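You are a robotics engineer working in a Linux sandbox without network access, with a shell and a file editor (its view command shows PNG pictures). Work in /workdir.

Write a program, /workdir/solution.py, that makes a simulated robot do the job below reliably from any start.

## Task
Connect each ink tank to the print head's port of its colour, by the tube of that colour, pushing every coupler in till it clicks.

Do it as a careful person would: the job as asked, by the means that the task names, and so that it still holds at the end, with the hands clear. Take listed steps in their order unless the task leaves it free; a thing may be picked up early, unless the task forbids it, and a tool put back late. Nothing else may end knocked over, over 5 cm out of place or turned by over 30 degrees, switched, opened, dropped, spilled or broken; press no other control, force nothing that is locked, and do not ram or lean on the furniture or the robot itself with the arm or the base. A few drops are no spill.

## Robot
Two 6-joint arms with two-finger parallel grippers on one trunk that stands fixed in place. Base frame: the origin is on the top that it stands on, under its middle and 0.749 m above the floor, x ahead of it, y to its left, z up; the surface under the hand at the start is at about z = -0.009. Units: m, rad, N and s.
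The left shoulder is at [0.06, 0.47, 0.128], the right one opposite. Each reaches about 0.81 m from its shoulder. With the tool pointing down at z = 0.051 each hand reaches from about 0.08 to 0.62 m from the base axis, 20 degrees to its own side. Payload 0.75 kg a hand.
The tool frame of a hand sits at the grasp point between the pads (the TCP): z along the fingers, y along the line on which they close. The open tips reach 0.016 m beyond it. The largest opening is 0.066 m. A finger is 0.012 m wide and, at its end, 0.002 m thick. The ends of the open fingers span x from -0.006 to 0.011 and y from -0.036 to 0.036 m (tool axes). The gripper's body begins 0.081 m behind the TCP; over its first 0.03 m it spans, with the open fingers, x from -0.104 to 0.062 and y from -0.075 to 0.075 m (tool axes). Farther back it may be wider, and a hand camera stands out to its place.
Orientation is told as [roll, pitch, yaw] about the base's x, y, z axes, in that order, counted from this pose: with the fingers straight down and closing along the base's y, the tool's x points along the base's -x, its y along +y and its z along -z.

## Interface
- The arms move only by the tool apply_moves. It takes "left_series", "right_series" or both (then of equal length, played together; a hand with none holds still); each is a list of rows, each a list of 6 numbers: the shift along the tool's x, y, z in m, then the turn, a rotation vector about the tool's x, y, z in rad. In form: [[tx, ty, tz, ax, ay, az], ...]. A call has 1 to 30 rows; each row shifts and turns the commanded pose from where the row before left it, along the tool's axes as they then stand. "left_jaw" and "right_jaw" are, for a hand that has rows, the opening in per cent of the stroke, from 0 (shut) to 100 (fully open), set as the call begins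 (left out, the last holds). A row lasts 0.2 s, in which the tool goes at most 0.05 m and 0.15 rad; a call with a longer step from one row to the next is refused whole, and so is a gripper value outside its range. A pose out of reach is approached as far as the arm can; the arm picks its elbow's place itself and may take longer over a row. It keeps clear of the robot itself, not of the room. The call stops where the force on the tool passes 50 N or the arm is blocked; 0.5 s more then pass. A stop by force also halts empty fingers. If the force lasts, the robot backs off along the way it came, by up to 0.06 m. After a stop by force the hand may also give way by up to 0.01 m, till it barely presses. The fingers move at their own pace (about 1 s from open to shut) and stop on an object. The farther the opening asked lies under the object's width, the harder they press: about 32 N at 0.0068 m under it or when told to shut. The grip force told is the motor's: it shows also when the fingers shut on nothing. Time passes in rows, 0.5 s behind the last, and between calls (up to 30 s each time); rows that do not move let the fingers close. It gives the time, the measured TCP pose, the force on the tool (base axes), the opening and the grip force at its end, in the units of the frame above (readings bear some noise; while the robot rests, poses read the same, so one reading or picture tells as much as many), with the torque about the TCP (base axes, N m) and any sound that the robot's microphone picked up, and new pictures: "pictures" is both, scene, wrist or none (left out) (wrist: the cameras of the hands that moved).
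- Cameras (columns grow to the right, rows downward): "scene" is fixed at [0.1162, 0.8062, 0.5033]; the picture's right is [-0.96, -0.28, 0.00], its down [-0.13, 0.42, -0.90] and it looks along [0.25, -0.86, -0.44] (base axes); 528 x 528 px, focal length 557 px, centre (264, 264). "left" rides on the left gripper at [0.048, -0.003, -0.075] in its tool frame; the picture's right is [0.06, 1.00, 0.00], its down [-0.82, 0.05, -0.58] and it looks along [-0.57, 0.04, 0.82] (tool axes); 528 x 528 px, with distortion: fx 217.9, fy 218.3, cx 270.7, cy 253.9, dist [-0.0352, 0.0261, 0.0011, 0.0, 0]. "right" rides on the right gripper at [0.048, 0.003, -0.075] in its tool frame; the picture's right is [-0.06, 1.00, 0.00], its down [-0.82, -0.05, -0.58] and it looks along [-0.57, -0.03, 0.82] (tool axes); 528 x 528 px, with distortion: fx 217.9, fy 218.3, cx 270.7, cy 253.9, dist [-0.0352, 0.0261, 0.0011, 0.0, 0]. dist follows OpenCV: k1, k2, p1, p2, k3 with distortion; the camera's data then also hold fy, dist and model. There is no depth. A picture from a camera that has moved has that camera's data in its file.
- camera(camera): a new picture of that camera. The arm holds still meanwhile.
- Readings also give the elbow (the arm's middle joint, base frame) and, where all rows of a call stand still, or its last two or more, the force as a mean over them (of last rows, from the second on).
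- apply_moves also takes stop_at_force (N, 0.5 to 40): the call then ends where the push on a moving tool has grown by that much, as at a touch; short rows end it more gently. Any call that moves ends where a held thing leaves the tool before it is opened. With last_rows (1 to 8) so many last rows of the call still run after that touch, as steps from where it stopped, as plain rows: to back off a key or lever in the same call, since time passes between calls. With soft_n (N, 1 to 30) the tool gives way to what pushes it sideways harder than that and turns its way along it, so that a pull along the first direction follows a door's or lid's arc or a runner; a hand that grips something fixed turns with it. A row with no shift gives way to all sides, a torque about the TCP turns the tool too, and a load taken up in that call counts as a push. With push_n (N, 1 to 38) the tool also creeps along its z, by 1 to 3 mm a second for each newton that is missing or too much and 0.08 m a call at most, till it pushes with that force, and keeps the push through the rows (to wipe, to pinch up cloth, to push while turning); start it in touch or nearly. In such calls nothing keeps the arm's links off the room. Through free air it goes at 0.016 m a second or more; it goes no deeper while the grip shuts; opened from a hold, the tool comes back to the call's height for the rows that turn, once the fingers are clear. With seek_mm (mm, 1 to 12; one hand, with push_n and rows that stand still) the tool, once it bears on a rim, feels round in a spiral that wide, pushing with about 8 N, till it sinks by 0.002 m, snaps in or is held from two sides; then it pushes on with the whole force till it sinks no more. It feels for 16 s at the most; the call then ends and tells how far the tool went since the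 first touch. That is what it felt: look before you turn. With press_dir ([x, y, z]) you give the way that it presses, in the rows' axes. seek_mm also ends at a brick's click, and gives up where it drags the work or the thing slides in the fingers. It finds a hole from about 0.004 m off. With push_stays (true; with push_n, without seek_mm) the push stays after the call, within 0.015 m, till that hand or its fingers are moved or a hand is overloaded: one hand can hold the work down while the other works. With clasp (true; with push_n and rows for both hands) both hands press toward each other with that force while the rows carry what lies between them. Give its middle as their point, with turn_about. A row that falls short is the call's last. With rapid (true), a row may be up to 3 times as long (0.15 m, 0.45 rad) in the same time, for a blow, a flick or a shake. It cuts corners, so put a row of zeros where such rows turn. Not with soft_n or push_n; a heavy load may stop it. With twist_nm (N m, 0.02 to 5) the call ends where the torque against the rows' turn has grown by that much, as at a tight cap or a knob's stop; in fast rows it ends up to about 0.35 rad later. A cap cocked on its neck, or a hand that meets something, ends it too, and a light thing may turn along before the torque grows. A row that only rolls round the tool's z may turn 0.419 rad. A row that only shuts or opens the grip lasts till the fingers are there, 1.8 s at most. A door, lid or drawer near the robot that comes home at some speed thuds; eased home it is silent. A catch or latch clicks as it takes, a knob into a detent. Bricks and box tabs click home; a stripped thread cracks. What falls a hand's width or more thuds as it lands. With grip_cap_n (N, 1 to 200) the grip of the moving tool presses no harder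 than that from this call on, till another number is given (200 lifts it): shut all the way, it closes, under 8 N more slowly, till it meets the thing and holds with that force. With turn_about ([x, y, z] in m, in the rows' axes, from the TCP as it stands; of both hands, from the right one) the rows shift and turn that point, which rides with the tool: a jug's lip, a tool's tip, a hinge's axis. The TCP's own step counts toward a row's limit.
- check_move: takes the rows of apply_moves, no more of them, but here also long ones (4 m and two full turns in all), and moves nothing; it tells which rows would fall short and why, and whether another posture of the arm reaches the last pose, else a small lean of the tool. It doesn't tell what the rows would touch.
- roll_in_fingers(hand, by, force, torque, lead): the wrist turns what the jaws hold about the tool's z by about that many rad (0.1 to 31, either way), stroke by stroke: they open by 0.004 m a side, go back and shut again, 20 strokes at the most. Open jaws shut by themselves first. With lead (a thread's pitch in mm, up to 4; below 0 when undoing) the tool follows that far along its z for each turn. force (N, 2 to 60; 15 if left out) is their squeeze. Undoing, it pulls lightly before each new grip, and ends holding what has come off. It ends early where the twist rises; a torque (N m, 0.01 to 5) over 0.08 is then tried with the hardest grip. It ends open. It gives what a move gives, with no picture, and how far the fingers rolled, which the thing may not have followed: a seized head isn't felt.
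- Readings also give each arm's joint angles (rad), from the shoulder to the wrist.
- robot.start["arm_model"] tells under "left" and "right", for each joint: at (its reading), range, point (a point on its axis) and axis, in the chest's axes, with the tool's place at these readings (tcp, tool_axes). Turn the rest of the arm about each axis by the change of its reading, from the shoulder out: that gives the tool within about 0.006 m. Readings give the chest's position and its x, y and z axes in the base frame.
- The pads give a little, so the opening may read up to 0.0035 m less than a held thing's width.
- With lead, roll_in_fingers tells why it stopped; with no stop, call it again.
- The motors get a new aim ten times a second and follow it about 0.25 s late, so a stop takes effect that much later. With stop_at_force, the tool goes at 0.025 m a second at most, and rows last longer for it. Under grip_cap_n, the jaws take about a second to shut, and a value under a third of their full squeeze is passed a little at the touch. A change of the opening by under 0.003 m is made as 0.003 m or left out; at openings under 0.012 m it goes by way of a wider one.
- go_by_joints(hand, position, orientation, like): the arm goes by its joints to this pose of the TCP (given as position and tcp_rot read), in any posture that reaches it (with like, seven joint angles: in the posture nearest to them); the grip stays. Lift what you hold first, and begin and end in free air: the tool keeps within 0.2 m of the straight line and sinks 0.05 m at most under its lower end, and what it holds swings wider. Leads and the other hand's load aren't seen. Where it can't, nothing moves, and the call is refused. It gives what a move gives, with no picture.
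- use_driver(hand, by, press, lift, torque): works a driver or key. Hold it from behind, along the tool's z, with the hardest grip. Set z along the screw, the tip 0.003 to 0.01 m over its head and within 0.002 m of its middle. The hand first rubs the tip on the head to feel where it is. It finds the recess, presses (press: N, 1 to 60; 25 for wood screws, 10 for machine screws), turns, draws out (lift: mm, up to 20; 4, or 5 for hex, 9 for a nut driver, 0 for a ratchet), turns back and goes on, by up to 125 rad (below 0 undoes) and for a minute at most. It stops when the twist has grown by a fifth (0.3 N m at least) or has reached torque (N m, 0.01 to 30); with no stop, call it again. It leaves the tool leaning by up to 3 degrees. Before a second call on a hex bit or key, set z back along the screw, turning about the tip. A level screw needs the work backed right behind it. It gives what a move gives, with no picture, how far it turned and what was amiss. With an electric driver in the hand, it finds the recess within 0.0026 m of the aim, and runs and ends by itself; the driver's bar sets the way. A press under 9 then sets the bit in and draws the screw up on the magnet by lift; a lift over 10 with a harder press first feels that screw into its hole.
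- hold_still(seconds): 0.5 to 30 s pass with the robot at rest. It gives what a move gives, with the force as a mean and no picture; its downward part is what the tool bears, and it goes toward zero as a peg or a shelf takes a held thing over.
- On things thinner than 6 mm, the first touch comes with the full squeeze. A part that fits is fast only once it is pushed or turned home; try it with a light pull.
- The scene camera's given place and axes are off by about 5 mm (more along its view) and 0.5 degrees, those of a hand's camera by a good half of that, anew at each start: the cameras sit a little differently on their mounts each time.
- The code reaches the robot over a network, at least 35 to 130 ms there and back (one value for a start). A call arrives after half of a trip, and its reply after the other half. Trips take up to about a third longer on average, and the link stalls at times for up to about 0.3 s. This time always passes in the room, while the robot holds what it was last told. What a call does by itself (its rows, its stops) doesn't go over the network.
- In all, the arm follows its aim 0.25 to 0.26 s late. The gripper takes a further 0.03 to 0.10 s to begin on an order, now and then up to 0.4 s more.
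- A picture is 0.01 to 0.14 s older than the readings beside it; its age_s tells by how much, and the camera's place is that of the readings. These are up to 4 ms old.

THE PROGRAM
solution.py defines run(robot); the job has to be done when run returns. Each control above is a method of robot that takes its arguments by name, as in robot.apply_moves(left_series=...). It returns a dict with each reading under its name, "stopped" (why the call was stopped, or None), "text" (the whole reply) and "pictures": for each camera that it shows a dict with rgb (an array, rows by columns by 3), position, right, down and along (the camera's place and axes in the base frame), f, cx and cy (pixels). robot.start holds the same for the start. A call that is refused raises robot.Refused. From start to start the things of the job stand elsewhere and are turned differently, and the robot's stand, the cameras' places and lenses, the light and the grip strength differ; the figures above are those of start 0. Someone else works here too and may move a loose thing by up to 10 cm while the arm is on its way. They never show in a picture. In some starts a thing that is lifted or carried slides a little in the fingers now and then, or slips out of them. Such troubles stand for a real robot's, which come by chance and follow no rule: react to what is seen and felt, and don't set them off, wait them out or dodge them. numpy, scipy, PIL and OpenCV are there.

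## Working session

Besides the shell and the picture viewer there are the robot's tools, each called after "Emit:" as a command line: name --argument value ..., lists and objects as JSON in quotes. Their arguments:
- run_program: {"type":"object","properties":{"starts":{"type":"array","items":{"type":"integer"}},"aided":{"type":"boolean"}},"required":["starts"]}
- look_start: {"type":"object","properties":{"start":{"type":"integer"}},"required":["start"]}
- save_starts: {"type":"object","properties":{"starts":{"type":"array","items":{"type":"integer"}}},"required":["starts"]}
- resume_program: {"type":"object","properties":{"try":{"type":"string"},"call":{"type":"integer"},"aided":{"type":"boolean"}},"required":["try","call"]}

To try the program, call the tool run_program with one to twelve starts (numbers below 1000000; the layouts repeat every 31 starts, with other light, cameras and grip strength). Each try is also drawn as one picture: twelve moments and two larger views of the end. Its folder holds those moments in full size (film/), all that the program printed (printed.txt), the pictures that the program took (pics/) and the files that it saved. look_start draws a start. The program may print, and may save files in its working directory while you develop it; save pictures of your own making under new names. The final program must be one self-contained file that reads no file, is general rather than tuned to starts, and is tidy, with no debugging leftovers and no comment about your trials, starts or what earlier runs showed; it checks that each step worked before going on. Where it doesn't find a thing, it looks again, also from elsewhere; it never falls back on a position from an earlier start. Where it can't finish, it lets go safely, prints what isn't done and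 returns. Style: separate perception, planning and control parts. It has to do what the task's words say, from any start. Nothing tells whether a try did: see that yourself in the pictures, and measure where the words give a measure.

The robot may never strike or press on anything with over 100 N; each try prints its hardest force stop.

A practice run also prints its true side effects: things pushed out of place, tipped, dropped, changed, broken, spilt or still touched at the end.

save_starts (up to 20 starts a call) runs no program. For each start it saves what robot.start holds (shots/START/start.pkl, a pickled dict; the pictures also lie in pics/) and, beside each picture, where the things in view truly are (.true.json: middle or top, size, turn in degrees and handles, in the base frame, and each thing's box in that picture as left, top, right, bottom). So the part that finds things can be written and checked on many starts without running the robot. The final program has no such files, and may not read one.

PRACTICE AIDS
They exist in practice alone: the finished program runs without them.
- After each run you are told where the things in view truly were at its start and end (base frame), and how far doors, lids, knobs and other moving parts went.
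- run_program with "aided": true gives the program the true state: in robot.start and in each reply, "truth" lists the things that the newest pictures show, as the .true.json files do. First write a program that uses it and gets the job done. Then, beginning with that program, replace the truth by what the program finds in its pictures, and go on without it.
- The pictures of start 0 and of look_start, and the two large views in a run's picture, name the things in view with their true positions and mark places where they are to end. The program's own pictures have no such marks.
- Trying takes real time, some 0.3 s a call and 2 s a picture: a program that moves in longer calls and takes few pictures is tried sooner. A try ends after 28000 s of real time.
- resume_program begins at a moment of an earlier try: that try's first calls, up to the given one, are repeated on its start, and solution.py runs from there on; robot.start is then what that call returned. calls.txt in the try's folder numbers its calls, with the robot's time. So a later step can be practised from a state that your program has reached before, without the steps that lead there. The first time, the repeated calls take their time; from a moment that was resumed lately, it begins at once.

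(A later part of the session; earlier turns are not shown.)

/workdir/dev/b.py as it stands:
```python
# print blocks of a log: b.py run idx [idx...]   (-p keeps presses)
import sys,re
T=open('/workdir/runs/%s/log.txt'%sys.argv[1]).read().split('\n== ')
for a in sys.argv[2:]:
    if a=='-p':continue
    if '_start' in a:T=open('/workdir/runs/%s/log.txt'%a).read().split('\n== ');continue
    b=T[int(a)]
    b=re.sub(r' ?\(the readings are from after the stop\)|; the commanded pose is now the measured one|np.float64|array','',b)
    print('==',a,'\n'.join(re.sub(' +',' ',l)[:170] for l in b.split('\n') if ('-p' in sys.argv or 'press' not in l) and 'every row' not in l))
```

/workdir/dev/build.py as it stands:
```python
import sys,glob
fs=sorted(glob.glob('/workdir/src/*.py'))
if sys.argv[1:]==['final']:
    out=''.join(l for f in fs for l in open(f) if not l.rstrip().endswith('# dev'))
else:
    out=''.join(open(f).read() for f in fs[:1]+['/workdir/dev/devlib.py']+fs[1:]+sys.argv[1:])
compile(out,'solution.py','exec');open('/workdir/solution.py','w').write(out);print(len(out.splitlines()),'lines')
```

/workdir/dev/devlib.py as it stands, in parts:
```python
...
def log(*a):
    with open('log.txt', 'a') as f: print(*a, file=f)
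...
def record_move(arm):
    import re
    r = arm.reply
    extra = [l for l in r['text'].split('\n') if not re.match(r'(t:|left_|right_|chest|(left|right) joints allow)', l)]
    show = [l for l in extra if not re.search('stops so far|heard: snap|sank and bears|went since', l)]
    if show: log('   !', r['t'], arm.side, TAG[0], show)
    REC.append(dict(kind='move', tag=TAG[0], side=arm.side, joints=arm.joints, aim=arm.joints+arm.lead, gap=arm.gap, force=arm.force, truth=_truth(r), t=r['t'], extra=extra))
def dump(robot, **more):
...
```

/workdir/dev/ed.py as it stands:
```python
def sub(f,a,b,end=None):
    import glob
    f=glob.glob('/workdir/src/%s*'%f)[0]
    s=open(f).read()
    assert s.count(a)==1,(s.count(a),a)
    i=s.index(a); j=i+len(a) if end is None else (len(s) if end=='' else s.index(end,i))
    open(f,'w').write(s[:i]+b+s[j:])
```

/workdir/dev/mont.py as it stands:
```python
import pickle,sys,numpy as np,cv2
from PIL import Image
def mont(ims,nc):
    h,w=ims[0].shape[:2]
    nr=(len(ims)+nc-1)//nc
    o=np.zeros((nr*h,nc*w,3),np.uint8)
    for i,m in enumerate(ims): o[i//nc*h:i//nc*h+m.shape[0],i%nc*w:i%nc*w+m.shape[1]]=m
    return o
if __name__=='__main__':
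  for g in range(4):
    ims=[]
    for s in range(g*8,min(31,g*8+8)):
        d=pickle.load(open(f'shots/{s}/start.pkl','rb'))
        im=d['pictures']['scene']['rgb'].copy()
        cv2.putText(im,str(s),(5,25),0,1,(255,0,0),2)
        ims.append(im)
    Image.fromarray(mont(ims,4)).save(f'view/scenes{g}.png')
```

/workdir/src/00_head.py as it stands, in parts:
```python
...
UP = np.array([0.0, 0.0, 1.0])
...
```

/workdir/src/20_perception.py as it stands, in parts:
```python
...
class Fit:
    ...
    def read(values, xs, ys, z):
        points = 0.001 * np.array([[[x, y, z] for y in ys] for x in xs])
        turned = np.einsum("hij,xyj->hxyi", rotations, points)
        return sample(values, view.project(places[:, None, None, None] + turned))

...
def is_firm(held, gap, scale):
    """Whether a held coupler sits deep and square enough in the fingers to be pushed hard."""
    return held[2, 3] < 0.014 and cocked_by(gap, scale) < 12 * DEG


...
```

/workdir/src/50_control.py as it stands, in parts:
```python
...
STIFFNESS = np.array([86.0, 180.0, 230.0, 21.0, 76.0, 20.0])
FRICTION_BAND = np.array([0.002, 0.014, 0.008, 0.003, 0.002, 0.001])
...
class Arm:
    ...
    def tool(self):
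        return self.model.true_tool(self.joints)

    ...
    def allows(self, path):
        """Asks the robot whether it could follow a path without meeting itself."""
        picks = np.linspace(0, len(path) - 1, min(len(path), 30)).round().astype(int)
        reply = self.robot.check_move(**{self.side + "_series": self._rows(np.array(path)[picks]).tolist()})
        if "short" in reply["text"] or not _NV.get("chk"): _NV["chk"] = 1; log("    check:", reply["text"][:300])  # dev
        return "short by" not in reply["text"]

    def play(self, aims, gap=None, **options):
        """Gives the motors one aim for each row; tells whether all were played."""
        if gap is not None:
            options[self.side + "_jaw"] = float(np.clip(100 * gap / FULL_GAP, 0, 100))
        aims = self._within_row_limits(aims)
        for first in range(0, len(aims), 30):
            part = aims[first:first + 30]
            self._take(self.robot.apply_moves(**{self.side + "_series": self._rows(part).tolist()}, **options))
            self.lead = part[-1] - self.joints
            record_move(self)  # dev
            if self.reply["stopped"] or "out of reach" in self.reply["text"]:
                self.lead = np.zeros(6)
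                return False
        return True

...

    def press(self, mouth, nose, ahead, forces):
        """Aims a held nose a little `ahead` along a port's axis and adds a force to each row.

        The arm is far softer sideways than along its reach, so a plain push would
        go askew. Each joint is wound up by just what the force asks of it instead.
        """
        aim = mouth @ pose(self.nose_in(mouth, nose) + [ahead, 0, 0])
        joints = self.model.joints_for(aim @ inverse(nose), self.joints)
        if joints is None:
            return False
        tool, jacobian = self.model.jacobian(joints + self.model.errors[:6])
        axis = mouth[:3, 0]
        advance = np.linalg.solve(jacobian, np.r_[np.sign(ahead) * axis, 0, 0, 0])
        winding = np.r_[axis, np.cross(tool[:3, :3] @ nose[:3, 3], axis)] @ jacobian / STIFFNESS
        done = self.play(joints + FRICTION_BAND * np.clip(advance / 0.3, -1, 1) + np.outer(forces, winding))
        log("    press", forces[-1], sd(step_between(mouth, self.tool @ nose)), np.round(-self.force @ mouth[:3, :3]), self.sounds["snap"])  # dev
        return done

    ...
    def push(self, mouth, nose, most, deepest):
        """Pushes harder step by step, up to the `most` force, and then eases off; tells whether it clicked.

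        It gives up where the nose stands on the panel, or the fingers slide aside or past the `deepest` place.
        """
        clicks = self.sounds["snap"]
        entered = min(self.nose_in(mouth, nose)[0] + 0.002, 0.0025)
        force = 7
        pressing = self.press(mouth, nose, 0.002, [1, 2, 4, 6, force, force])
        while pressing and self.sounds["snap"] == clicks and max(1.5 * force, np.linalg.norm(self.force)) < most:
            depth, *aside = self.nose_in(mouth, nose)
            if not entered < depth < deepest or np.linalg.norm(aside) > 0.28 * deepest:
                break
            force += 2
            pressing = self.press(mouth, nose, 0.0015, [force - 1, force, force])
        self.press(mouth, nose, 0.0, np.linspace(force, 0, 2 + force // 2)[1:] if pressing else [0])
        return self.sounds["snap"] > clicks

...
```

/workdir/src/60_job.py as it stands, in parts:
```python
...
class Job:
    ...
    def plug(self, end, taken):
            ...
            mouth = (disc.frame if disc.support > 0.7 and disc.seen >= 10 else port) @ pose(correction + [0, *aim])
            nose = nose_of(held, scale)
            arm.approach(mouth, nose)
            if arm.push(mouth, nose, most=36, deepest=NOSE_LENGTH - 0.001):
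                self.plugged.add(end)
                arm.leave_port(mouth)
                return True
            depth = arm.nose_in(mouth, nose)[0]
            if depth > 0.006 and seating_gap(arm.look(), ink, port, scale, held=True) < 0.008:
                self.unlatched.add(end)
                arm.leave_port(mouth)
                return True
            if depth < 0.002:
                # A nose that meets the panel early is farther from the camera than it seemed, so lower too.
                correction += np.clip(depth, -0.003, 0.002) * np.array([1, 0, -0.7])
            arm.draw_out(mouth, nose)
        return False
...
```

```bash
cd /workdir && cat > dev/d.py <<'EOF'
import sys,glob,re,numpy as np
for d in sorted(sum((glob.glob('/workdir/runs/%s_*'%a) for a in sys.argv[1:]),[])):
    out=[]
    for i,b in enumerate(open(d+'/log.txt').read().split('\n== ')[1:],1):
        m=re.search(r'depth \[(.*?)\]',b)
        if not m:continue
        h=np.array(m[1].split(),float);g=re.findall(r'grip (\S+) (\S+) (\S+)',b)[-1];c=re.search(r'held .* (\S+)\n',b)[1]
        res='D' if 'set down' in b else ('u' if '    seat' in b.split('touch')[-1][:900] and b.count('    seat')<5 else '.')
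        if res!='.' or h[2]>13:out.append('%d%s[t%d l%d%s z%.1f c%d]'%(i,res,float(g[0]),float(g[1]),'B' if g[2]=='True' else '',h[2],float(c)))
    print(d.split('start')[-1],' '.join(out))
EOF
python3 dev/d.py 019; python3 dev/b.py 019_start14 7 8 9 -p
```

```text
14 1D[t14 l26 z14.6 c0] 7u[t20 l0 z12.5 c0] 11D[t14 l33 z22.4 c0] 12u[t20 l0 z12.1 c0]
17 3D[t26 l0 z12.1 c0] 4D[t26 l0 z11.7 c20] 6D[t26 l0 z20.4 c0] 7.[t26 l0 z14.6 c0] 8D[t20 l0 z14.8 c0] 10u[t20 l0 z11.7 c8] 12D[t20 l0 z14.6 c0] 13D[t20 l0 z15.9 c0] 15D[t20 l-18 z20.2 c3] 16u[t20 l0 z21.6 c0]
23 1D[t20 l33 z18.6 c26] 3u[t20 l0 z10.7 c0] 6.[t20 l10 z13.1 c10] 9D[t20 l-10 z14.6 c10]
24 1D[t8 l0 z8.6 c0] 2u[t20 l0 z8.4 c0] 7D[t20 l-18 z15.9 c6] 8D[t20 l-18 z16.8 c12]
25 3D[t20 l10 z18.7 c0] 7.[t20 l10 z14.0 c0] 8D[t20 l-26 z16.5 c0]
28 1u[t20 l0 z10.1 c1] 4D[t-24 l0 z10.0 c1] 5.[t20 l-10 z13.3 c11] 6D[t20 l0 z15.2 c1] 11D[t20 l18 z17.4 c23]
30 3.[t20 l0 z13.5 c0] 5.[t20 l-18 z13.2 c0] 7D[t-12 l-33B z22.4 c4] 11u[t20 l0 z11.5 c0] 13.[t20 l0 z13.1 c0] 14D[t20 l-33 z21.7 c4] 17u[t20 l0 z9.0 c0]
7 4D[t14 l-18 z16.4 c6] 9.[t20 l-10 z13.2 c2]
== 7 ('right', 'black') t 380 views 27 24
 saw rb(245,-291,0,-64|1.17) rm(287,-324,0,-75|1.02)
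 grip 20.0 0.0 False clear 104.0
 saw rb(245,-290,0,-64|1.27)
 down [-1.8 0.3 0.2] [-0.2 -0.1 0.5] [1.6 1.1 2.8]
 gap -0.5 22.9
 held [ 1.6 0.5 -1.8] [ 0.1 -0.2 0. ] 0.66 0.23 0.0
 depth [ 3.3 0.5 12.5]
 held [ 1.9 0.5 -2. ] [-0.1 -0.3 -0.2] 0.67 0.29 0.0
 disc [-0. -0.2 0.2] [ 0. 0. -0.] 15 1.00 0.23 [0. 0. 0.]
 near [-5.2 -0.1 -0.3]
 touch [0.5 0. 0.5]
 press 7 [ 4.8 -0.1 0.7] [-0.2 -0.5 0.5] [11. -2. 4.] 2
 press 9 [ 6.1 -0.4 1.2] [-0.3 -0.7 0.9] [19. -2. 1.] 2
 press 11 [9.8 0.6 2. ] [-0.4 -0.9 1.4] [24. 1. 3.] 2
 press 13 [16.2 0.7 3.8] [-0.4 -1.6 1.1] [22. -3. 2.] 2
 press 0.0 [16.9 0. 3.5] [-0.1 -0.6 0.7] [-3. 1. 8.] 2
 seat black [-3.1 -0.2 -0.1] [8.7 5.7 3.4] 0.63 0.43 37
== 8 ('right', 'black') t 427 views 27 29
 seat black [-7.5 -1. -0.5] [-3.3 -2.8 -0.5] 0.71 0.38 41
 behind 0.0
 press 7 [ 5.7 2.1 -2.8] [-0.3 0.6 -0.1] [26. 7. -3.] 2
 press 9 [ 5.7 2.1 -2.6] [-0.4 0.4 -0.1] [31. 8. -4.] 2
 press 11 [ 5.9 2.1 -2.6] [-0.4 0.2 -0.3] [35. 7. -7.] 2
 press 13 [ 5.9 2.5 -2.6] [-0.5 0.1 0.1] [40. 10. -5.] 2
 press 15 [ 6.7 2.3 -2.4] [-0.8 -0.1 0.3] [44. 9. -7.] 2
 ! 443.2 right latch ['stopped in row 3 (right hand): the force on the tool passed its limit at 50 N']
 press 17 [ 6.7 1.5 -2.7] [-1.1 0.1 0.4] [ 1. 2. -1.] 2
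 press 0 [ 6.7 1.4 -2.9] [-0.5 0.2 0.1] [ 2. -1. -7.] 2
== 9 ('right', 'black') t 447 views 27 31
 seat black [-5.9 0.7 -0. ] [ 5.9 -3.4 -0.5] 0.71 0.33 41
 behind 0.0
 press 7 [ 9.2 -0.4 1.1] [-0.4 -0.9 0.5] [10. 0. -2.] 2
 press 9 [12. -0.2 1.9] [-0.5 -0.8 1. ] [20. 5. 2.] 3
 press 0.0 [11.3 -0.4 1.3] [-0.2 -0.3 0.4] [0. 1. 0.] 3
```

```bash
cd /workdir && python3 dev/b.py 019_start24 1 2 3 019_start28 1 019_start23 3 -p | grep -v "saw\|disc"; diff <(sed -n '/^def measure_held/,/^def is_/p' src_bak2/20_perception.py) <(sed -n '/^def measure_held/,/^def is_/p' src/20_perception.py)
```

```text
== 1 ('right', 'cyan') t 114 views 13 13
 grip 8.0 0.0 False clear 7.9
 down [0.8 0.6 0.3] [-0. 0.4 -0.2] [2.7 1.9 3.4]
 gap -0.3 32.4
 held [-0.7 -0.4 1.1] [ 0.7 -1.3 0. ] 0.93 0.44 0.0
 depth [-3. -0.4 8.6]
 set down (([ 416.6, -310.5, 2.6]), (-80.0))
== 2 ('right', 'cyan') t 166 views 13 16
 grip 20.0 0.0 False clear 23.0
 down [ 0.7 -0.6 0.2] [ 0.1 0. -0.1] [1.8 0.8 4.1]
 gap -0.3 33.3
 held [-2.1 -0.3 1.5] [ 0.8 -0.4 -1.5] 1.00 0.33 0.0
 depth [ 3.3 -0.3 8.4]
 held [-2.2 -0.4 0.4] [ 0.4 4. -1.9] 0.93 0.43 0.0
 near [-5.6 -0.4 0.1]
 touch [-1.7 0.1 -1.1]
 press 7 [ 3.5 -1.4 -2.3] [-1. -0. 0.9] [15. 4. 5.] 0
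 press 9 [ 4. -1.5 -2.5] [-0.9 -0.1 0.8] [26. 10. -1.] 0
 press 11 [ 4.6 -1.7 -2.3] [-0.9 -0.2 0.7] [26. 3. -2.] 0
 press 13 [ 5.2 -1.9 -2.2] [-0.9 -0.4 0.8] [30. 3. -0.] 0
 press 15 [ 5.5 -2. -2.2] [-1. -0.4 0.8] [33. 1. -0.] 0
 press 17 [ 5.7 -2.3 -2.3] [-1.1 -0.6 0.8] [41. 9. -2.] 0
 press 0.0 [ 5.3 -0.6 -2.2] [-0.5 -0.1 0.5] [-3. -5. -4.] 0
 press -1 [ 5.3 -0.3 -2. ] [-0.4 -0.1 0.5] [-11. -8. 2.] 0
 press -2 [ 5.2 -0.3 -2. ] [-0.4 -0.1 0.5] [-14. -10. 1.] 0
 press -3 [ 5.2 -0.2 -2.1] [-0.2 0. 0.5] [-16. -9. 2.] 0
 press -4 [ 5.2 -0.2 -2. ] [-0.2 -0. 0.3] [-17. -11. 1.] 0
 press -5 [ 5.2 -0.1 -2. ] [-0. 0.1 0.3] [-19. -10. 1.] 0
 press -6 [ 5.6 -0.1 -2. ] [0.1 0.1 0.1] [-20. -11. 1.] 0
 press -7 [ 5.6 0. -2. ] [0.2 0.1 0.1] [-24. -10. 1.] 0
 press -8 [-15.6 12. -4.4] [1. 2.3 0.6] [-3. -5. -1.] 0
 held [-2.2 -0.4 0.9] [-0.1 2.5 -1.2] 0.98 0.41 0.0
 near [-6.1 0.4 0.5]
 touch [-1.3 -0.3 -1.9]
 press 7 [ 4. -0.6 -1.9] [-0.3 -0.8 0.2] [13. -0. 1.] 0
 press 9 [ 5.6 -1. -1.7] [-0.7 -0.7 0.3] [28. 8. -1.] 0
 press 11 [ 6.2 -1.2 -1.9] [-0.8 -0.7 0.5] [30. 8. -2.] 0
 press 13 [ 7.2 -1.2 -1.8] [-1. -0.9 0.7] [34. 10. -2.] 0
 press 15 [ 7.6 -1.3 -1.7] [-1.3 -0.8 0.6] [36. 6. -2.] 0
 press 0.0 [ 7.5 -0.1 -1.6] [-0.3 -0.4 0.1] [-2. -5. -5.] 0
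 seat cyan [-3.6 -0.1 -0. ] [ 2.9 -0.3 1.4] 0.88 0.34 53
== 3 ('right', 'cyan') t 238 views 13 22
 seat cyan [-2.6 -0.4 0. ] [-0.3 -1.7 -0.6] 0.88 0.41 51
 behind 0.0
 press 7 [ 9.6 -1.2 0.5] [ 0. -0.3 0.3] [15. 2. -0.] 0
 press 9 [11.3 -1. 1.1] [-0.4 -0.4 0.9] [23. 4. -1.] 1
 press 0.0 [11.3 -0.4 0.7] [ 0.1 -0.1 0.4] [1. 2. 0.] 1
== 1 ('right', 'cyan') t 116 views 14 13
 grip 20.0 0.0 False clear 8.1
 down [-0.5 -0.4 -0.5] [-0.1 -0.3 -0.4] [1.5 2.3 3.5]
 gap -0.0 20.3
 held [-0.8 0.2 0.2] [ 0.6 1.3 -0.8] 0.90 0.44 1.3
 depth [ 3.7 0.2 10.1]
 held [-1.7 0.3 0.2] [ 0.3 4.3 -0.9] 0.91 0.35 1.3
 near [-5.9 -1.8 -0.9]
 touch [-0.1 -0.1 -3.2]
 press 7 [ 4.2 0.1 -3.1] [-0.1 -0.4 0.3] [21. 7. -0.] 0
 press 9 [ 5.1 -0.1 -3.1] [-0.3 -0.5 0.3] [25. 9. -2.] 0
 press 11 [ 5.9 0.1 -2.8] [-0.5 -0.5 0.4] [35. 12. -1.] 0
 press 0.0 [ 5.9 -0.2 -2.7] [-0.4 -0.4 0.3] [ 1. 2. -7.] 0
 press -1 [ 6. -0.2 -2.7] [-0.3 -0.5 0.1] [-5. -4. -2.] 0
 press -2 [ 6. -0.2 -2.6] [-0. -0.3 0.2] [-8. -6. -2.] 0
 press -3 [ 6. -0.2 -2.6] [ 0.1 -0.3 0.1] [-11. -8. -3.] 0
 press -4 [ 6. -0.2 -2.6] [ 0.1 -0.3 0.1] [-13. -5. -2.] 0
 press -5 [ 5.9 -0.2 -2.6] [ 0.2 -0.3 0. ] [-14. -4. -3.] 0
 press -6 [ 5.9 -0.3 -2.6] [ 0.2 -0.3 0. ] [-18. -2. -2.] 0
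 press -7 [ 5.9 -0.2 -2.6] [ 0.4 -0.3 -0.1] [-18. -6. -3.] 0
 press -8 [ 5.9 -0.3 -2.5] [ 0.4 -0.3 -0.1] [-20. -3. -1.] 0
 press -9 [ 5.8 -0.3 -2.6] [ 0.6 -0. -0.3] [-23. -5. -2.] 0
 press -10 [ 5.8 -0.3 -2.5] [ 0.6 -0. -0.3] [-25. -6. -3.] 0
 press -11 [-24.6 15.6 -7.6] [1.7 3. 0.7] [-2. -3. -0.] 0
 held [-1.9 0.3 1.1] [ 0. 1.8 -1.4] 0.95 0.32 1.3
 near [-5.7 0.6 0.4]
 touch [-0.4 -0.1 -1.4]
 press 7 [ 3.9 -0.1 -1.5] [-0.4 -0.7 0.8] [15. 3. 2.] 0
 press 9 [ 5. 0.1 -1.6] [-0.6 -0.8 0.9] [20. 3. 0.] 0
 press 11 [ 5.8 0.2 -1.5] [-0.6 -0.8 1. ] [27. 4. -1.] 0
 press 13 [ 6.8 0.1 -1.5] [-0.7 -0.9 0.8] [29. 2. 0.] 0
 press 15 [ 8.2 0.3 -1.3] [-0.8 -1.2 1.1] [33. 6. 0.] 0
 press 17 [ 8.3 0.3 -1.3] [-0.9 -1.2 1.1] [40. 8. -0.] 0
 press 0.0 [ 8.3 0.1 -1.2] [-0.4 -0.5 0.7] [ 0. 0. -5.] 0
 seat cyan [-2.5 -0.3 -0.1] [-0.4 -2.4 0.6] 0.87 0.32 52
== 3 ('right', 'yellow') t 218 views 17 16
 grip 20.0 0.0 False clear 21.0
 down [ 0.9 -0.4 -0.7] [-0.1 -0.1 0.3] [1.7 0.5 3. ]
 gap -0.2 20.9
 held [ 0.4 -0. -0.3] [ 0.6 -0.7 -0. ] 0.93 0.43 0.7
 depth [ 1.8 -0. 10.7]
 held [ 1.1 0. -1. ] [ 0.1 -0.5 -0.4] 1.00 0.32 0.7
 near [-6.3 -1.4 0.3]
 touch [-0.1 1.5 1.2]
 press 7 [0. 2.6 1. ] [-0.3 0.1 -0.3] [28. 14. -1.] 0
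 press 0.0 [-0.6 4.2 -1.4] [-0.1 -0.1 -0.1] [-2. -4. -0.] 0
 held [ 1.2 0. -1. ] [ 0.1 -1.1 -0.2] 1.00 0.33 0.7
 near [-7.2 0.1 -0.6]
 touch [ 0.9 0.5 -1.1]
 press 7 [ 7.4 -0.3 -3.3] [-0.6 -0.6 0.4] [17. 4. 5.] 0
 press 9 [ 8.9 0.1 -3.3] [-1.1 -0.5 0.5] [25. 10. 1.] 0
 press 11 [ 9.7 0.2 -3.5] [-1.1 -0.6 0.6] [29. 8. 1.] 0
 press 13 [10.1 0.2 -3.4] [-1.1 -0.7 0.6] [33. 8. -1.] 0
 press 15 [10.6 0.3 -3.3] [-1.5 -1.1 0.8] [39. 11. -2.] 0
 press 0.0 [10.1 0. -3.4] [-0.4 0.2 0.2] [ 8. 10. 4.] 0
 seat yellow [-3.9 -0.3 -0. ] [-0.4 -3.9 -0.9] 0.84 0.37 49
6,14c6,10
<     fits = []
<     for roll, (ahead, drop, pitch) in itertools.product((cocked, -cocked) if cocked > 4 * DEG else (0.0,), slides):
<         rolled = pose(rotation=turn([roll, 0, 0]))
<         guess = nudged(view.tool @ held, np.array([ahead, 0, drop, 0, pitch, 0]))
< 
<         def outline(frame):
<             return [part @ rolled[:3, :3].T for part in coupler_outline(view, frame @ rolled, scale, held=True)]
< 
<         fits.append(fit_outline(view, view.strength(ink), outline, guess, spread, (6, 4, 2, 2), 0.04, view.tool @ held))
---
>     rolls = (cocked, -cocked) if cocked > 4 * DEG else (0.0,)
>     expected = view.tool @ held
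>     fits = [fit_coupler(view, ink, nudged(expected, np.array([ahead, 0, drop, 0, pitch, 0])), scale, spread,
>                         held=True, roll=roll, expected=expected)
>             for roll, (ahead, drop, pitch) in itertools.product(rolls, slides)]
20c16
< def is_covered(view, ink, held, scale):
---
> def is_firm(held, gap, scale):
```

```bash
cd /workdir && python3 dev/b.py 019_start17 0 3 4 6 7 8 12 13 15 16 | grep -v "disc\|near\|touch\|depth"
```

```text
== 0 survey 2 8 114 med 0.75 out 0 table -6.8 scale 0.924
 st [408.1 353.2 44.2] 6.9 50.9 0.938
 st [444.7 56. 44.2] 7.0 41.6 0.922
 saw lb(258,324,0,102|0.93) lc(357,497,0,83|1.21) lm(195,349,0,86|1.12) ly(217,366,0,104|1.08) rb(281,-188,0,-77|1.14) rc(402,-15,0,-70|1.20) rm(149,-156,0,-76|1.07) ry(3
== 3 ('right', 'yellow') t 236 views 17 17
 saw ry(376,-91,0,-83|1.17)
 grip 26.0 0.0 False clear 10.7
 saw ry(376,-91,0,-83|1.22)
 down [ 0.1 -2.9 0.6] [-0.2 -0.2 -0.3] [1.4 1.4 2.4]
 gap -0.6 29.9
 held [ 0.4 -0. -1.4] [ 0. 0.7 -0.3] 0.98 0.41 0.0
 held [-0.3 0.2 0. ] [-1. -2.7 -0.7] 0.90 0.41 0.0
 set down (([ 351.2, -116.5, 0.9]), (-80.0))
== 4 ('right', 'yellow') t 276 views 17 21
 saw rb(284,-207,0,-68|0.33) rm(152,-156,0,-80|0.99) ry(350,-116,0,-70|1.17)
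 grip 26.0 0.0 False clear 51.9
 saw ry(351,-116,0,-71|1.22)
 down [-0.8 -0.2 1.1] [-0.2 0. -0. ] [0.8 1.1 2.8]
 gap 2.7 30.0
 held [ 1.9 0.1 -1. ] [-0.8 -0.7 0.2] 0.90 0.43 20.0
 set down (([ 375. , -141.3, 1. ]), (-80.0))
== 6 ('right', 'yellow') t 357 views 21 24
 saw rb(286,-228,0,-71|0.45) ry(379,-118,0,-54|1.15)
 grip 26.0 0.0 False clear 39.5
 saw ry(379,-118,0,-55|1.25)
 down [-2.7 2.8 -6.9] [-0.9 0.2 -0. ] [0.8 1.6 2.7]
 gap -0.3 29.5
 held [ 1.6 -0.1 -2.3] [-0.4 0.3 0.8] 1.00 0.34 0.0
 set down (([329.1, -93. , 0.9]), (-80.0))
== 7 ('right', 'yellow') t 388 views 21 27
 saw rb(286,-229,0,-74|1.05) ry(327,-93,0,-51|1.10)
 grip 26.0 0.0 False clear 81.5
 saw ry(327,-93,0,-52|1.27)
 down [ 1.9 -0.6 -1.2] [ 0. -0.2 -0. ] [1.3 0.4 2.6]
 gap -0.3 29.9
 held [ 1.4 0.1 -1.9] [ 0.9 0.3 -0.1] 1.00 0.40 0.0
 held [ 0.3 0.3 -2.3] [ 0.9 4.3 -0.5] 0.84 0.34 0.0
 held [ 0. 0.5 -0.6] [-0.2 -1.2 0.5] 0.78 0.29 0.0
== 8 ('right', 'black') t 452 views 21 32
 saw rb(285,-230,0,-72|1.16) rm(151,-157,0,-76|1.03)
 grip 20.0 0.0 False clear 169.8
 saw rb(285,-229,0,-72|1.27)
 down [-0.3 1.1 -1.6] [-0.1 -0.1 0.1] [1.6 0.8 3.3]
 gap -0.6 30.0
 held [ 1.7 0.2 -2.3] [-0.4 0.1 0.3] 0.62 0.29 0.0
 set down (([ 260.4, -205.3, 0.9]), (-80.0))
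== 12 ('right', 'magenta') t 600 views 28 39
 saw rm(150,-156,0,-80|1.13)
 grip 20.0 0.0 False clear 65.7
 saw rm(151,-155,0,-79|1.26)
 down [-0.2 -0.3 -0.7] [-0. -0.2 -0.3] [-0.1 1.1 2.7]
 gap -0.6 30.2
 held [ 2.1 -0. -2.4] [-0.1 -1.8 -0.2] 0.93 0.42 0.0
 set down (([ 175.4, -131. , 0.9]), (-60.0))
== 13 ('right', 'magenta') t 638 views 28 42
 saw rm(174,-129,0,-58|1.12)
 grip 20.0 0.0 False clear 55.4
 saw rm(174,-129,0,-59|1.24)
 down [ 0.4 -0.4 -3.2] [-0.1 0. -0.3] [0.5 0.6 2.7]
 gap -0.6 29.9
 held [ 2. 0.1 -2.2] [-0.4 -1.4 0. ] 0.97 0.45 0.0
 set down (([ 199. , -154.6, 0.9]), (-60.0))
== 15 ('right', 'magenta') t 725 views 32 45
 saw rm(194,-50,0,-97|0.88)
 grip 20.0 -18.0 False clear 111.8
 saw rm(194,-52,0,-96|1.14)
 down [ 1. -0. -1.] [-0.1 0. -0.2] [0.9 2.4 2.2]
 gap 1.9 30.4
 held [ 2.4 0.1 -4. ] [ 2. -1. -2.3] 0.78 0.53 3.2
 set down (([244.7, -50.8, 0.9]), (-60.0))
== 16 ('right', 'magenta') t 756 views 32 48
 saw rm(245,-49,0,-76|1.12)
 grip 20.0 0.0 False clear 104.4
 saw rm(245,-48,0,-80|1.26)
 down [-1.7 0.4 -8. ] [-0.1 0.6 -0.3] [1.5 0.4 3.2]
 gap -0.6 30.3
 held [ 1.7 0.1 -2.4] [-0.4 -1.6 -0.4] 0.98 0.43 0.0
 held [ 1.9 0.2 -2.7] [-0.3 -1.5 -0.2] 0.98 0.36 0.0
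 seat magenta [-3.3 -1. 0.5] [-10.6 3.1 -1. ] 0.78 0.50 46
```

```bash
cd /workdir && cat dev/mv.py; python3 dev/mv.py 019_start17 757 790 r
```

```text
# mv.py run t0 t1 [side]: moves between times
exec(open('/workdir/dev/load.py').read())
L,M,view=load_run('/workdir/runs/'+sys.argv[1])
t0,t1=float(sys.argv[2]),float(sys.argv[3])
for r in L['rec']:
    if r['kind']=='view': M[r['side']].errors=r['errors']
    if t0<=r['t']<=t1 and (len(sys.argv)<5 or r['side'][0]==sys.argv[4]):
        T=M[r['side']].true_tool(r['joints'])
        print('%.1f'%r['t'],r['kind'][0],r['side'][0],r.get('n',''),r['tag'],np.round(T[:3,3]*1000).astype(int),np.round(r['joints'],2).tolist(),'gap %.1f'%(1000*r['gap']),r.get('force',''),[e[:200] for e in r.get('extra',[]) if 'so far' not in e])
762.7 m r  find [242 -47 123] [1.16, 0.46, 1.27, -0.02, 1.54, -0.17] gap 65.6 [ 2.2  5.2 -1.3] []
767.2 m r  find [240 -46 152] [1.12, 0.38, 1.3, 0.09, 1.51, -1.67] gap 65.6 [2.7 7.8 1. ] []
767.2 v r 49 find [240 -46 152] [1.12, 0.38, 1.3, 0.09, 1.51, -1.67] gap 65.6  []
769.0 m r  hover [240 -46 152] [1.12, 0.38, 1.3, 0.09, 1.51, -1.67] gap 24.0 [ 2.1  4.6 -0.4] []
775.7 m r  hover [243 -45 114] [1.18, 0.52, 1.21, -0.07, 1.61, 0.91] gap 24.0 [-4.6 -8.8 -2. ] []
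780.7 m r  hover [245 -48  56] [1.22, 0.64, 1.22, -0.17, 1.59, 2.7] gap 24.0 [1.4 0.9 2.4] []
780.7 v r 50 hover [245 -48  56] [1.22, 0.64, 1.22, -0.17, 1.59, 2.7] gap 24.0  []
782.4 m r  take [244 -48  28] [1.22, 0.7, 1.22, -0.16, 1.57, 2.76] gap 24.0 [-1.7 -6.2  1.1] []
783.5 m r  take [245 -47  27] [1.22, 0.7, 1.22, -0.16, 1.55, 2.76] gap 24.0 [ 0.6  4.5 -1.3] []
784.5 m r  take [245 -46  27] [1.22, 0.7, 1.22, -0.16, 1.55, 2.77] gap 24.0 [ 3.1  8.6 -2.2] []
785.9 m r  take [245 -46  20] [1.22, 0.7, 1.23, -0.15, 1.52, 2.76] gap 24.0 [1.5 0.4 3.2] []
786.9 m r  take [245 -46  19] [1.22, 0.7, 1.23, -0.15, 1.52, 2.76] gap 13.6 [0.8 0.7 3.3] []
788.6 m r  take [244 -47  54] [1.22, 0.66, 1.19, -0.15, 1.62, 2.75] gap 13.6 [ 0.2 -0.3 -4.4] []
788.6 v r 51 take [244 -47  54] [1.22, 0.66, 1.19, -0.15, 1.62, 2.75] gap 13.6  []
```

```bash
cd /workdir && ls runs/019_start17; sed -n 100,102p runs/019_start17/calls.txt | cut -c1-400; cat dev/load.py; grep -l "moment" dev/*.py
```

```text
calls.txt
film
film.png
log.pkl
log.txt
pics
printed.txt
solution.py
100 225.6 s apply_moves
101 227.2 s apply_moves
102 229.0 s apply_moves
import glob,pickle,sys,time,json
sys.path.insert(0,'/workdir/dev')
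from mont import mont
from PIL import Image
_fs=sorted(glob.glob('/workdir/src/*.py'))
for _f in _fs[:1]+['/workdir/dev/devlib.py']+_fs[1:]: exec(compile(open(_f).read(),_f,'exec'))
log=print
def drawn(view,Z=1,box=None,only=None):
    im=view.rgb.clip(0,255).astype(np.uint8)
    x0,y0,x1,y1=box or (0,0,528,528)
    im=np.array(Image.fromarray(im).crop((x0,y0,x1,y1)).resize(((x1-x0)*Z,(y1-y0)*Z),Image.BICUBIC))
    for v,e,f,m in (only or DRAW):
        if v is view:
            for p,g in zip(e,f): cv2.circle(im,tuple(((p-[x0,y0]+.5)*Z).astype(int).tolist()),1 if Z>2 else 0,(0,255,0) if g else (255,0,0),-1)
    return im
def save(ims,nc): Image.fromarray(mont(ims,nc)).save('/workdir/view/m.png')
def load_run(d):
    L=pickle.load(open(d+'/log.pkl','rb'));M={k:ArmModel(L['start'],k) for k in SIDES}
    files={k:sorted(glob.glob(f'{d}/pics/*_{k}.png'),key=lambda f:int(f.split('/')[-1].split('_')[0])) for k in SIDES}
    def view(r,cal=True):
        if cal:M[r['side']].errors=r['errors'].copy()
        v=View(M[r['side']],dict(r['pic'],rgb=np.array(Image.open(files[r['side']][r['n']]).convert('RGB'))),r['joints'],r['gap']);v.file=files[r['side']][r['n']];return v
    return L,M,view
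dev/an1.py
dev/an2.py
dev/m9.py
```

```bash
cd /workdir && python3 dev/b.py 019_start14 1 11 019_start23 1 019_start25 8 019_start30 1 4 6 7 8 9 10 14 019_start24 4 5 | grep -v "disc\|near\|touch" | uniq -c | cut -c6-
```

```text
 1 == 1 ('right', 'yellow') t 109 views 13 13
 1  saw ry(418,-207,0,-83|1.17)
 1  grip 14.0 26.0 False clear 1.7
 1  saw ry(419,-208,0,-84|1.24)
 1  down [ 0.9 -1. -1.6] [ 0.3 0.1 -0.3] [-7.4 -6.7 3.7]
 1  down [ 0.7 1.4 -1.5] [-0.2 0.6 -0. ] [-5.2 -2.3 5.4]
 1  gap -0.5 22.5
 1  held [1. 0.4 1.2] [ 0.3 -1.8 -0.3] 1.00 0.22 0.0
 1  depth [-1.1 0.4 14.6]
 1  set down (([ 418.7, -307.6, 4.7]), (-80.0))
 1 == 11 ('left', 'magenta') t 496 views 27 37
 1  saw lm(40,85,0,112|1.07)
 1  grip 14.0 33.0 False clear 6.5
 1  saw lm(42,83,0,116|1.06)
 1  down [ 0.3 0.9 -2.7] [0.1 0.3 0.3] [0.2 0.2 2.5]
 1  down [ 0.3 0.5 -0.1] [-0. 0. -0.2] [-0.5 1.9 4. ]
 1  gap 3.2 23.5
 1  held [ 2.6 1.1 -5.3] [ 1.2 -3.1 0.1] 0.78 0.40 0.0
 1  depth [-0.5 1.1 22.4]
 1  set down (([165.6, 135.8, 4.7]), (60.0))
 1 == 1 ('right', 'yellow') t 115 views 13 13
 1  saw rb(388,-103,0,-74|1.02) ry(429,-158,0,-70|1.13)
 1  grip 20.0 33.0 False clear 2.4
 1  saw ry(429,-158,0,-71|1.21)
 1  down [-0.2 0.5 -0.5] [-0. 0.1 0. ] [-4.1 -4.6 1.8]
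 1  down [ 0.7 1.6 -2.3] [-0. -0. 0.2] [-6.7 -5.5 3.7]
 1  gap 4.0 21.1
 1  held [ 0.7 -1.5 -1. ] [-0.4 -4.8 -5.4] 0.86 0.31 26.0
 1  depth [ 2.9 -1.5 18.6]
 1  set down (([ 379.7, -233.1, 4.4]), (-80.0))
 1 == 8 ('right', 'magenta') t 444 views 25 28
 1  saw rm(114,-152,0,-128|1.11)
 1  grip 20.0 -26.0 False clear 99.3
 1  saw rm(113,-153,0,-130|1.20)
 1  down [ 0.9 -1.1 -2.9] [-0.3 0.5 -0.3] [-1.8 -4.7 2.3]
 1  down [ 0.7 -0.8 -2.3] [-0.1 0.2 -0.3] [ 2.5 -0.9 9.4]
 1  gap 3.2 32.9
 1  held [-0.2 -0.4 0.3] [-0.7 -4.3 -0.4] 0.84 0.43 0.0
 1  depth [ 3.3 -0.4 16.5]
 1  set down (([ 139.1, -177.8, 0.8]), (-60.0))
 1 == 1 ('right', 'cyan') t 119 views 14 13
 1  saw rc(326,-99,0,-84|1.13)
 1  grip 0.0 -33.0 True clear 2.5
 1  saw ly(280,244,0,92|0.60) rc(326,-99,0,-84|1.18)
 1  down [-1.1 0.3 -0.5] [ 0.2 -0.1 0.2] [-2.8 -6.4 2.4]
 1  down [-2.5 -3.8 -3.6] [ 0.3 -0.5 0.2] [-3.9 -5.6 4.3]
 1  gap 0.7 32.8
 1 == 4 ('right', 'cyan') t 254 views 18 20
 1  saw rc(330,-98,0,-86|1.13)
 1  no grip
 1 == 6 ('right', 'cyan') t 314 views 22 21
 1  tug 12
 2  no grip
 1 == 7 ('right', 'cyan') t 346 views 22 28
 1  saw lm(87,239,0,101|0.28) rb(93,-109,0,-87|0.49) rc(328,-94,0,-74|1.17)
 1  grip -12.0 -33.0 True clear 2.2
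 1  saw rc(327,-93,0,-74|1.09)
 1  down [-0.3 0.2 -0.7] [ 0.1 -0. 0.1] [-2.8 -6.5 3. ]
 1  down [-0.3 -1.3 -1.3] [ 0.2 -0.3 -0.2] [-4.7 -6.7 7.4]
 1  gap 4.0 27.8
 1  held [-1.6 -0.6 -6.7] [ 1.3 2.6 -0. ] 0.98 0.37 4.1
 1  depth [ 2.2 0.6 22.4]
 1  set down (([203.2, -44.3, 6.1]), (-60.0))
 1 == 8 ('left', 'black') t 380 views 22 31
 1  saw lb(173,406,0,87|1.10) lm(90,240,0,101|0.88)
 1  check: left hand would fall short: row 24, 25, 26, 27, 28, 29, 30 (row 24: the arm would meet the robot's body; short by 0.005 m and 0.122 rad; no clear posture reaches 
 1  check: left hand would fall short: row 27, 28, 29, 30 (row 27: the arm would meet the robot's body; short by 0.014 m and 0.0 rad; no clear posture reaches the last pose 
 1  check: left hand would fall short: row 24, 25, 26, 27, 28, 29, 30 (row 24: the arm would meet the robot's body; short by 0.005 m and 0.122 rad; no clear posture reaches 
 1  check: left hand would fall short: row 23, 24, 25, 26, 27, 28, 29, 30 (row 23: the arm would meet the robot's body; short by 0.002 m and 0.07 rad; no clear posture reach
 1  check: left hand would fall short: row 25, 26, 27, 28, 29, 30 (row 25: the arm would meet the robot's body; short by 0.005 m and 0.14 rad; no clear posture reaches the l
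 1  check: left hand would fall short: row 25, 26, 27, 28, 29, 30 (row 25: the arm would meet the robot's body; short by 0.002 m and 0.052 rad; no clear posture reaches the 
 1  check: left hand would fall short: row 24, 25, 26, 27, 28, 29, 30 (row 24: the arm would meet the robot's body; short by 0.002 m and 0.052 rad; no clear posture reaches 
 1  check: left hand would fall short: row 27, 28, 29, 30 (row 27: the arm would meet the robot's body; short by 0.018 m and 0.0 rad; no clear posture reaches the last pose 
 1  check: left hand would fall short: row 25, 26, 27, 28, 29, 30 (row 25: the arm would meet the robot's body; short by 0.003 m and 0.087 rad; no clear posture reaches the 
 1  check: left hand would fall short: row 25, 26, 27, 28, 29, 30 (row 25: the arm would meet the robot's body; short by 0.002 m and 0.07 rad; no clear posture reaches the l
 1  check: left hand would fall short: row 26, 27, 28, 29, 30 (row 26: the arm would meet the robot's body; short by 0.015 m and 0.0 rad; no clear posture reaches the last p
 1  check: left hand would fall short: row 26, 27, 28, 29 (row 26: the arm would meet the robot's body; short by 0.017 m and 0.0 rad; no clear posture reaches the last pose 
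 1  check: left hand would fall short: row 26, 27, 28, 29 (row 26: the arm would meet the robot's body; short by 0.012 m and 0.0 rad; no clear posture reaches the last pose 
 1  check: left hand would fall short: row 26, 27, 28, 29, 30 (row 26: the arm would meet the robot's body; short by 0.015 m and 0.017 rad; no clear posture reaches the last
 1  check: left hand would fall short: row 25, 26, 27, 28 (row 25: the arm would meet the robot's body; short by 0.016 m and 0.0 rad; no clear posture reaches the last pose 
 1  check: left hand would fall short: row 26, 27, 28, 29 (row 26: the arm would meet the robot's body; short by 0.013 m and 0.0 rad; no clear posture reaches the last pose 
 1  check: left hand would fall short: row 25, 26, 27, 28 (row 25: the arm would meet the robot's body; short by 0.012 m and 0.0 rad; no clear posture reaches the last pose 
 1  check: left hand would fall short: row 25, 26, 27, 28 (row 25: the arm would meet the robot's body; short by 0.006 m and 0.0 rad; no clear posture reaches the last pose 
 1  check: left hand would fall short: row 27, 28, 29, 30 (row 27: the arm would meet the robot's body; short by 0.013 m and 0.0 rad; no clear posture reaches the last pose 
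 1  check: left hand would fall short: row 24, 25, 26, 27 (row 24: the arm would meet the robot's body; short by 0.011 m and 0.0 rad; no clear posture reaches the last pose 
 1  check: left hand would fall short: row 24, 25, 26, 27 (row 24: the arm would meet the robot's body; short by 0.006 m and 0.0 rad; no clear posture reaches the last pose 
 1  check: left hand would fall short: row 25, 26, 27, 28 (row 25: the arm would meet the robot's body; short by 0.007 m and 0.0 rad; no clear posture reaches the last pose 
 1  check: left hand would fall short: row 23, 24, 25, 26 (row 23: the arm would meet the robot's body; short by 0.005 m and 0.0 rad; no clear posture reaches the last pose 
 1  check: left hand would fall short: row 26, 27, 28, 29 (row 26: the arm would meet the robot's body; short by 0.007 m and 0.0 rad; no clear posture reaches the last pose 
 1  check: left hand would fall short: row 10, 11, 12, 13, 14, 15 (row 10: the arm would meet the robot's body; short by 0.009 m and 0.105 rad; no clear posture reaches the 
 1  check: left hand would fall short: row 8, 9, 10, 11, 12, 13 (row 8: the arm would meet the robot's body; short by 0.011 m and 0.14 rad; no clear posture reaches the last
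 1  check: left hand would fall short: row 12, 13, 14, 15, 16, 17 (row 12: the arm would meet the robot's body; short by 0.005 m and 0.052 rad; no clear posture reaches the 
 1  check: left hand would fall short: row 24, 25, 26, 27, 28, 29, 30 (row 24: the arm would meet the robot's body; short by 0.004 m and 0.14 rad; no clear posture reaches t
 1  check: left hand would fall short: row 17, 18, 19, 20, 21 (row 17: the arm would meet the robot's body; short by 0.012 m and 0.0 rad; no clear posture reaches the last p
 1  check: left hand would fall short: row 23, 24, 25, 26, 27 (row 23: the arm would meet the robot's body; short by 0.013 m and 0.0 rad; no clear posture reaches the last p
 1  check: left hand would fall short: row 10, 11, 12, 13, 14, 15 (row 10: the arm would meet the robot's body; short by 0.005 m and 0.07 rad; no clear posture reaches the l
 1  check: left hand would fall short: row 18, 19, 20, 21, 22 (row 18: the arm would meet the robot's body; short by 0.014 m and 0.0 rad; no clear posture reaches the last p
 1  check: left hand would fall short: row 14, 15, 16, 17, 18 (row 14: the arm would meet the robot's body; short by 0.012 m and 0.0 rad; no clear posture reaches the last p
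 1  check: left hand would fall short: row 20, 21, 22, 23, 24 (row 20: the arm would meet the robot's body; short by 0.013 m and 0.0 rad; no clear posture reaches the last p
 1  check: left hand would fall short: row 20, 21, 22, 23, 24 (row 20: the arm would meet the robot's body; short by 0.014 m and 0.0 rad; no clear posture reaches the last p
 1  check: left hand would fall short: row 25, 26, 27, 28, 29, 30 (row 25: the arm would meet the robot's body; short by 0.002 m and 0.07 rad; no clear posture reaches the l
 1  check: left hand would fall short: row 21, 22, 23, 24, 25 (row 21: the arm would meet the robot's body; short by 0.014 m and 0.0 rad; no clear posture reaches the last p
 1  check: left hand would fall short: row 17, 18, 19, 20 (row 17: the arm would meet the robot's body; short by 0.01 m and 0.0 rad; no clear posture reaches the last pose f
 1  check: left hand would fall short: row 22, 23, 24, 25, 26 (row 22: the arm would meet the robot's body; short by 0.007 m and 0.0 rad; no clear posture reaches the last p
 1  check: left hand would fall short: row 12, 13, 14, 15, 16 (row 12: the arm would meet the robot's body; short by 0.014 m and 0.0 rad; no clear posture reaches the last p
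 1  check: left hand would fall short: row 21, 22, 23, 24, 25 (row 21: the arm would meet the robot's body; short by 0.012 m and 0.0 rad; no clear posture reaches the last p
 1  check: left hand would fall short: row 23, 24, 25, 26, 27 (row 23: the arm would meet the robot's body; short by 0.014 m and 0.0 rad; no clear posture reaches the last p
 1  check: left hand would fall short: row 19, 20, 21, 22, 23 (row 19: the arm would meet the robot's body; short by 0.008 m and 0.0 rad; no clear posture reaches the last p
 1  check: left hand would fall short: row 24, 25, 26, 27, 28, 29 (row 24: the arm would meet the robot's body; short by 0.012 m and 0.0 rad; no clear posture reaches the la
 1  check: left hand would fall short: row 15, 16, 17, 18 (row 15: the arm would meet the robot's body; short by 0.011 m and 0.0 rad; no clear posture reaches the last pose 
 1  check: left hand would fall short: row 20, 21, 22, 23, 24 (row 20: the arm would meet the robot's body; short by 0.007 m and 0.0 rad; no clear posture reaches the last p
 1  check: left hand would fall short: row 20, 21, 22, 23, 24 (row 20: the arm would meet the robot's body; short by 0.009 m and 0.0 rad; no clear posture reaches the last p
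 1  check: left hand would fall short: row 18, 19, 20, 21 (row 18: the arm would meet the robot's body; short by 0.007 m and 0.0 rad; no clear posture reaches the last pose 
 1  check: left hand would fall short: row 22, 23, 24, 25 (row 22: the arm would meet the robot's body; short by 0.007 m and 0.0 rad; no clear posture reaches the last pose 
 1  check: left hand would fall short: row 26, 27, 28, 29, 30 (row 26: the arm would meet the robot's body; short by 0.014 m and 0.07 rad; no clear posture reaches the last 
 1  check: left hand would fall short: row 21, 22, 23, 24, 25 (row 21: the arm would meet the robot's body; short by 0.008 m and 0.0 rad; no clear posture reaches the last p
 1  check: left hand would fall short: row 14, 15, 16, 17 (row 14: the arm would meet the robot's body; short by 0.011 m and 0.0 rad; no clear posture reaches the last pose 
 1  check: left hand would fall short: row 21, 22, 23, 24, 25 (row 21: the arm would meet the robot's body; short by 0.006 m and 0.0 rad; no clear posture reaches the last p
 1  check: left hand would fall short: row 22, 23, 24, 25, 26 (row 22: the arm would meet the robot's body; short by 0.009 m and 0.0 rad; no clear posture reaches the last p
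 1  check: left hand would fall short: row 19, 20, 21, 22 (row 19: the arm would meet the robot's body; short by 0.006 m and 0.0 rad; no clear posture reaches the last pose 
 1  check: left hand would fall short: row 16, 17, 18, 19 (row 16: the arm would meet the robot's body; short by 0.005 m and 0.0 rad; no clear posture reaches the last pose 
 1  check: left hand would fall short: row 21, 22, 23, 24 (row 21: the arm would meet the robot's body; short by 0.013 m and 0.0 rad; no clear posture reaches the last pose 
 1  check: left hand would fall short: row 23, 24, 25, 26, 27 (row 23: the arm would meet the robot's body; short by 0.008 m and 0.0 rad; no clear posture reaches the last p
 1  check: left hand would fall short: row 20, 21, 22, 23, 24 (row 20: the arm would meet the robot's body; short by 0.004 m and 0.0 rad; no clear posture reaches the last p
 1  check: left hand would fall short: row 21, 22, 23, 24, 25 (row 21: the arm would meet the robot's body; short by 0.003 m and 0.0 rad; no clear posture reaches the last p
 1  no grip
 1 == 9 ('left', 'black') t 394 views 23 31
 1  tug 203
 1  grip 0.0 0.0 False clear 31.8
 1  piece [174. 346. 4.6] 90.0 [np.False_, np.False_, np.False_, np.True_]
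 1  down [-1.3 0.2 0.6] [ 0.1 -0.1 0. ] [ 0.3 -0.1 3.7]
 1  gap 3.3 32.9
 1  set down (([174. , 271. , 6.4]), (60.0))
 1 == 10 ('right', 'cyan') t 464 views 31 31
 1  tug 33
 3  no grip
 1 == 14 ('right', 'magenta') t 643 views 42 45
 1  saw rm(29,-247,0,-131|1.11)
 1  grip 20.0 -33.0 False clear 46.8
 1  saw rm(27,-250,0,-131|1.16)
 1  down [-1. -0. -2.5] [-0.5 0.1 -0.1] [ 8. -7.4 18.5]
 1  down [-1.6 -0.4 -3.8] [-0.1 0. -0.3] [ 8.5 -11.2 24.5]
 1  gap 4.0 33.3
 1  held [ 0.5 0.3 -2.9] [ 0.7 -3.9 -1.5] 0.70 0.49 4.1
 1  depth [ 5.8 0.3 21.7]
 1  set down (([ 104.7, -247.9, 6.1]), (-40.0))
 1 == 4 ('left', 'cyan') t 253 views 13 24
 1  saw lc(437,246,0,73|1.09) ly(397,162,0,80|0.96)
 1  no grip
 1 == 5 ('left', 'cyan') t 263 views 14 24
 1  tug 20
 1  no grip
 1  grip 0.0 0.0 False clear 11.8
 1  piece [354. 88. -1.2] 45.0 [np.True_, np.False_, np.False_, np.False_]
 1  down [ 0.2 -2.1 -2.2] [ 0.3 -0.1 -0.3] [ 1. -1.4 2.2]
 1  gap 2.9 33.0
 1  set down (([279. , 63. , 0.7]), (60.0))
```

```bash
cd /workdir && cat > /tmp/e2.py <<'EOF'
exec(open('/workdir/dev/ed.py').read())
sub('50','''        if "short" in reply["text"] or not _NV''','','''        return "short by"''')
sub('50','''            part = aims[first:first + 30]
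''','''            part = aims[first:first + 30]
            self.before = self.joints + self.lead; self.part = part  # dev
''')
sub('20','held[2, 3] < 0.014 and','held[2, 3] < 0.0165 and')
sub('60','if depth > 0.006 and seating_gap','if depth > 0.004 and seating_gap')
sub('60','most=45','most=40')
sub('50','''    def press(self, mouth, nose, ahead, forces):
        """Aims a held nose a little `ahead` along a port's axis and adds a force to each row.
''','''    def press(self, mouth, nose, ahead, forces, lifts=0.0):
        """Aims a held nose a little `ahead` along a port's axis and adds a force, and a lift, to each row.
''')
sub('50','''        winding = np.r_[axis''','''        loads = np.outer(forces, axis) + np.outer(lifts, UP)
        winding = np.hstack([loads, np.cross(tool[:3, :3] @ nose[:3, 3], loads)]) @ jacobian / STIFFNESS
        done = self.play(joints + FRICTION_BAND * np.clip(advance / 0.3, -1, 1) + winding)
''','''        log("    press"''')
sub('50','''        force = 7
''','''        force, last_depth = 7, 0.0
''')
sub('50','''            force += 2
            pressing = self.press(mouth, nose, 0.0015, [force - 1, force, force])
''','''            # A nose that binds in its port comes free when it is rocked.
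            lifts = [3, 3, 3, -2, -2, -2, 1, 1] if depth - last_depth < 0.0012 else [0, 0, 0]
            if lifts[0]: log("    rock")  # dev
            force, last_depth = force + 2, depth
            pressing = self.press(mouth, nose, 0.0015, np.minimum(force - 1 + np.arange(len(lifts)), force), lifts)
''')
s=open('/workdir/dev/devlib.py').read()
s=s.replace("aim=arm.joints+arm.lead,","aim=arm.joints+arm.lead, before=arm.before, part=arm.part[-4:], rows=len(arm.part), moment=np.array(r[arm.side+'_moment']),")
open('/workdir/dev/devlib.py','w').write(s)
EOF
python3 /tmp/e2.py && python3 dev/build.py
```

```text
1877 lines
```

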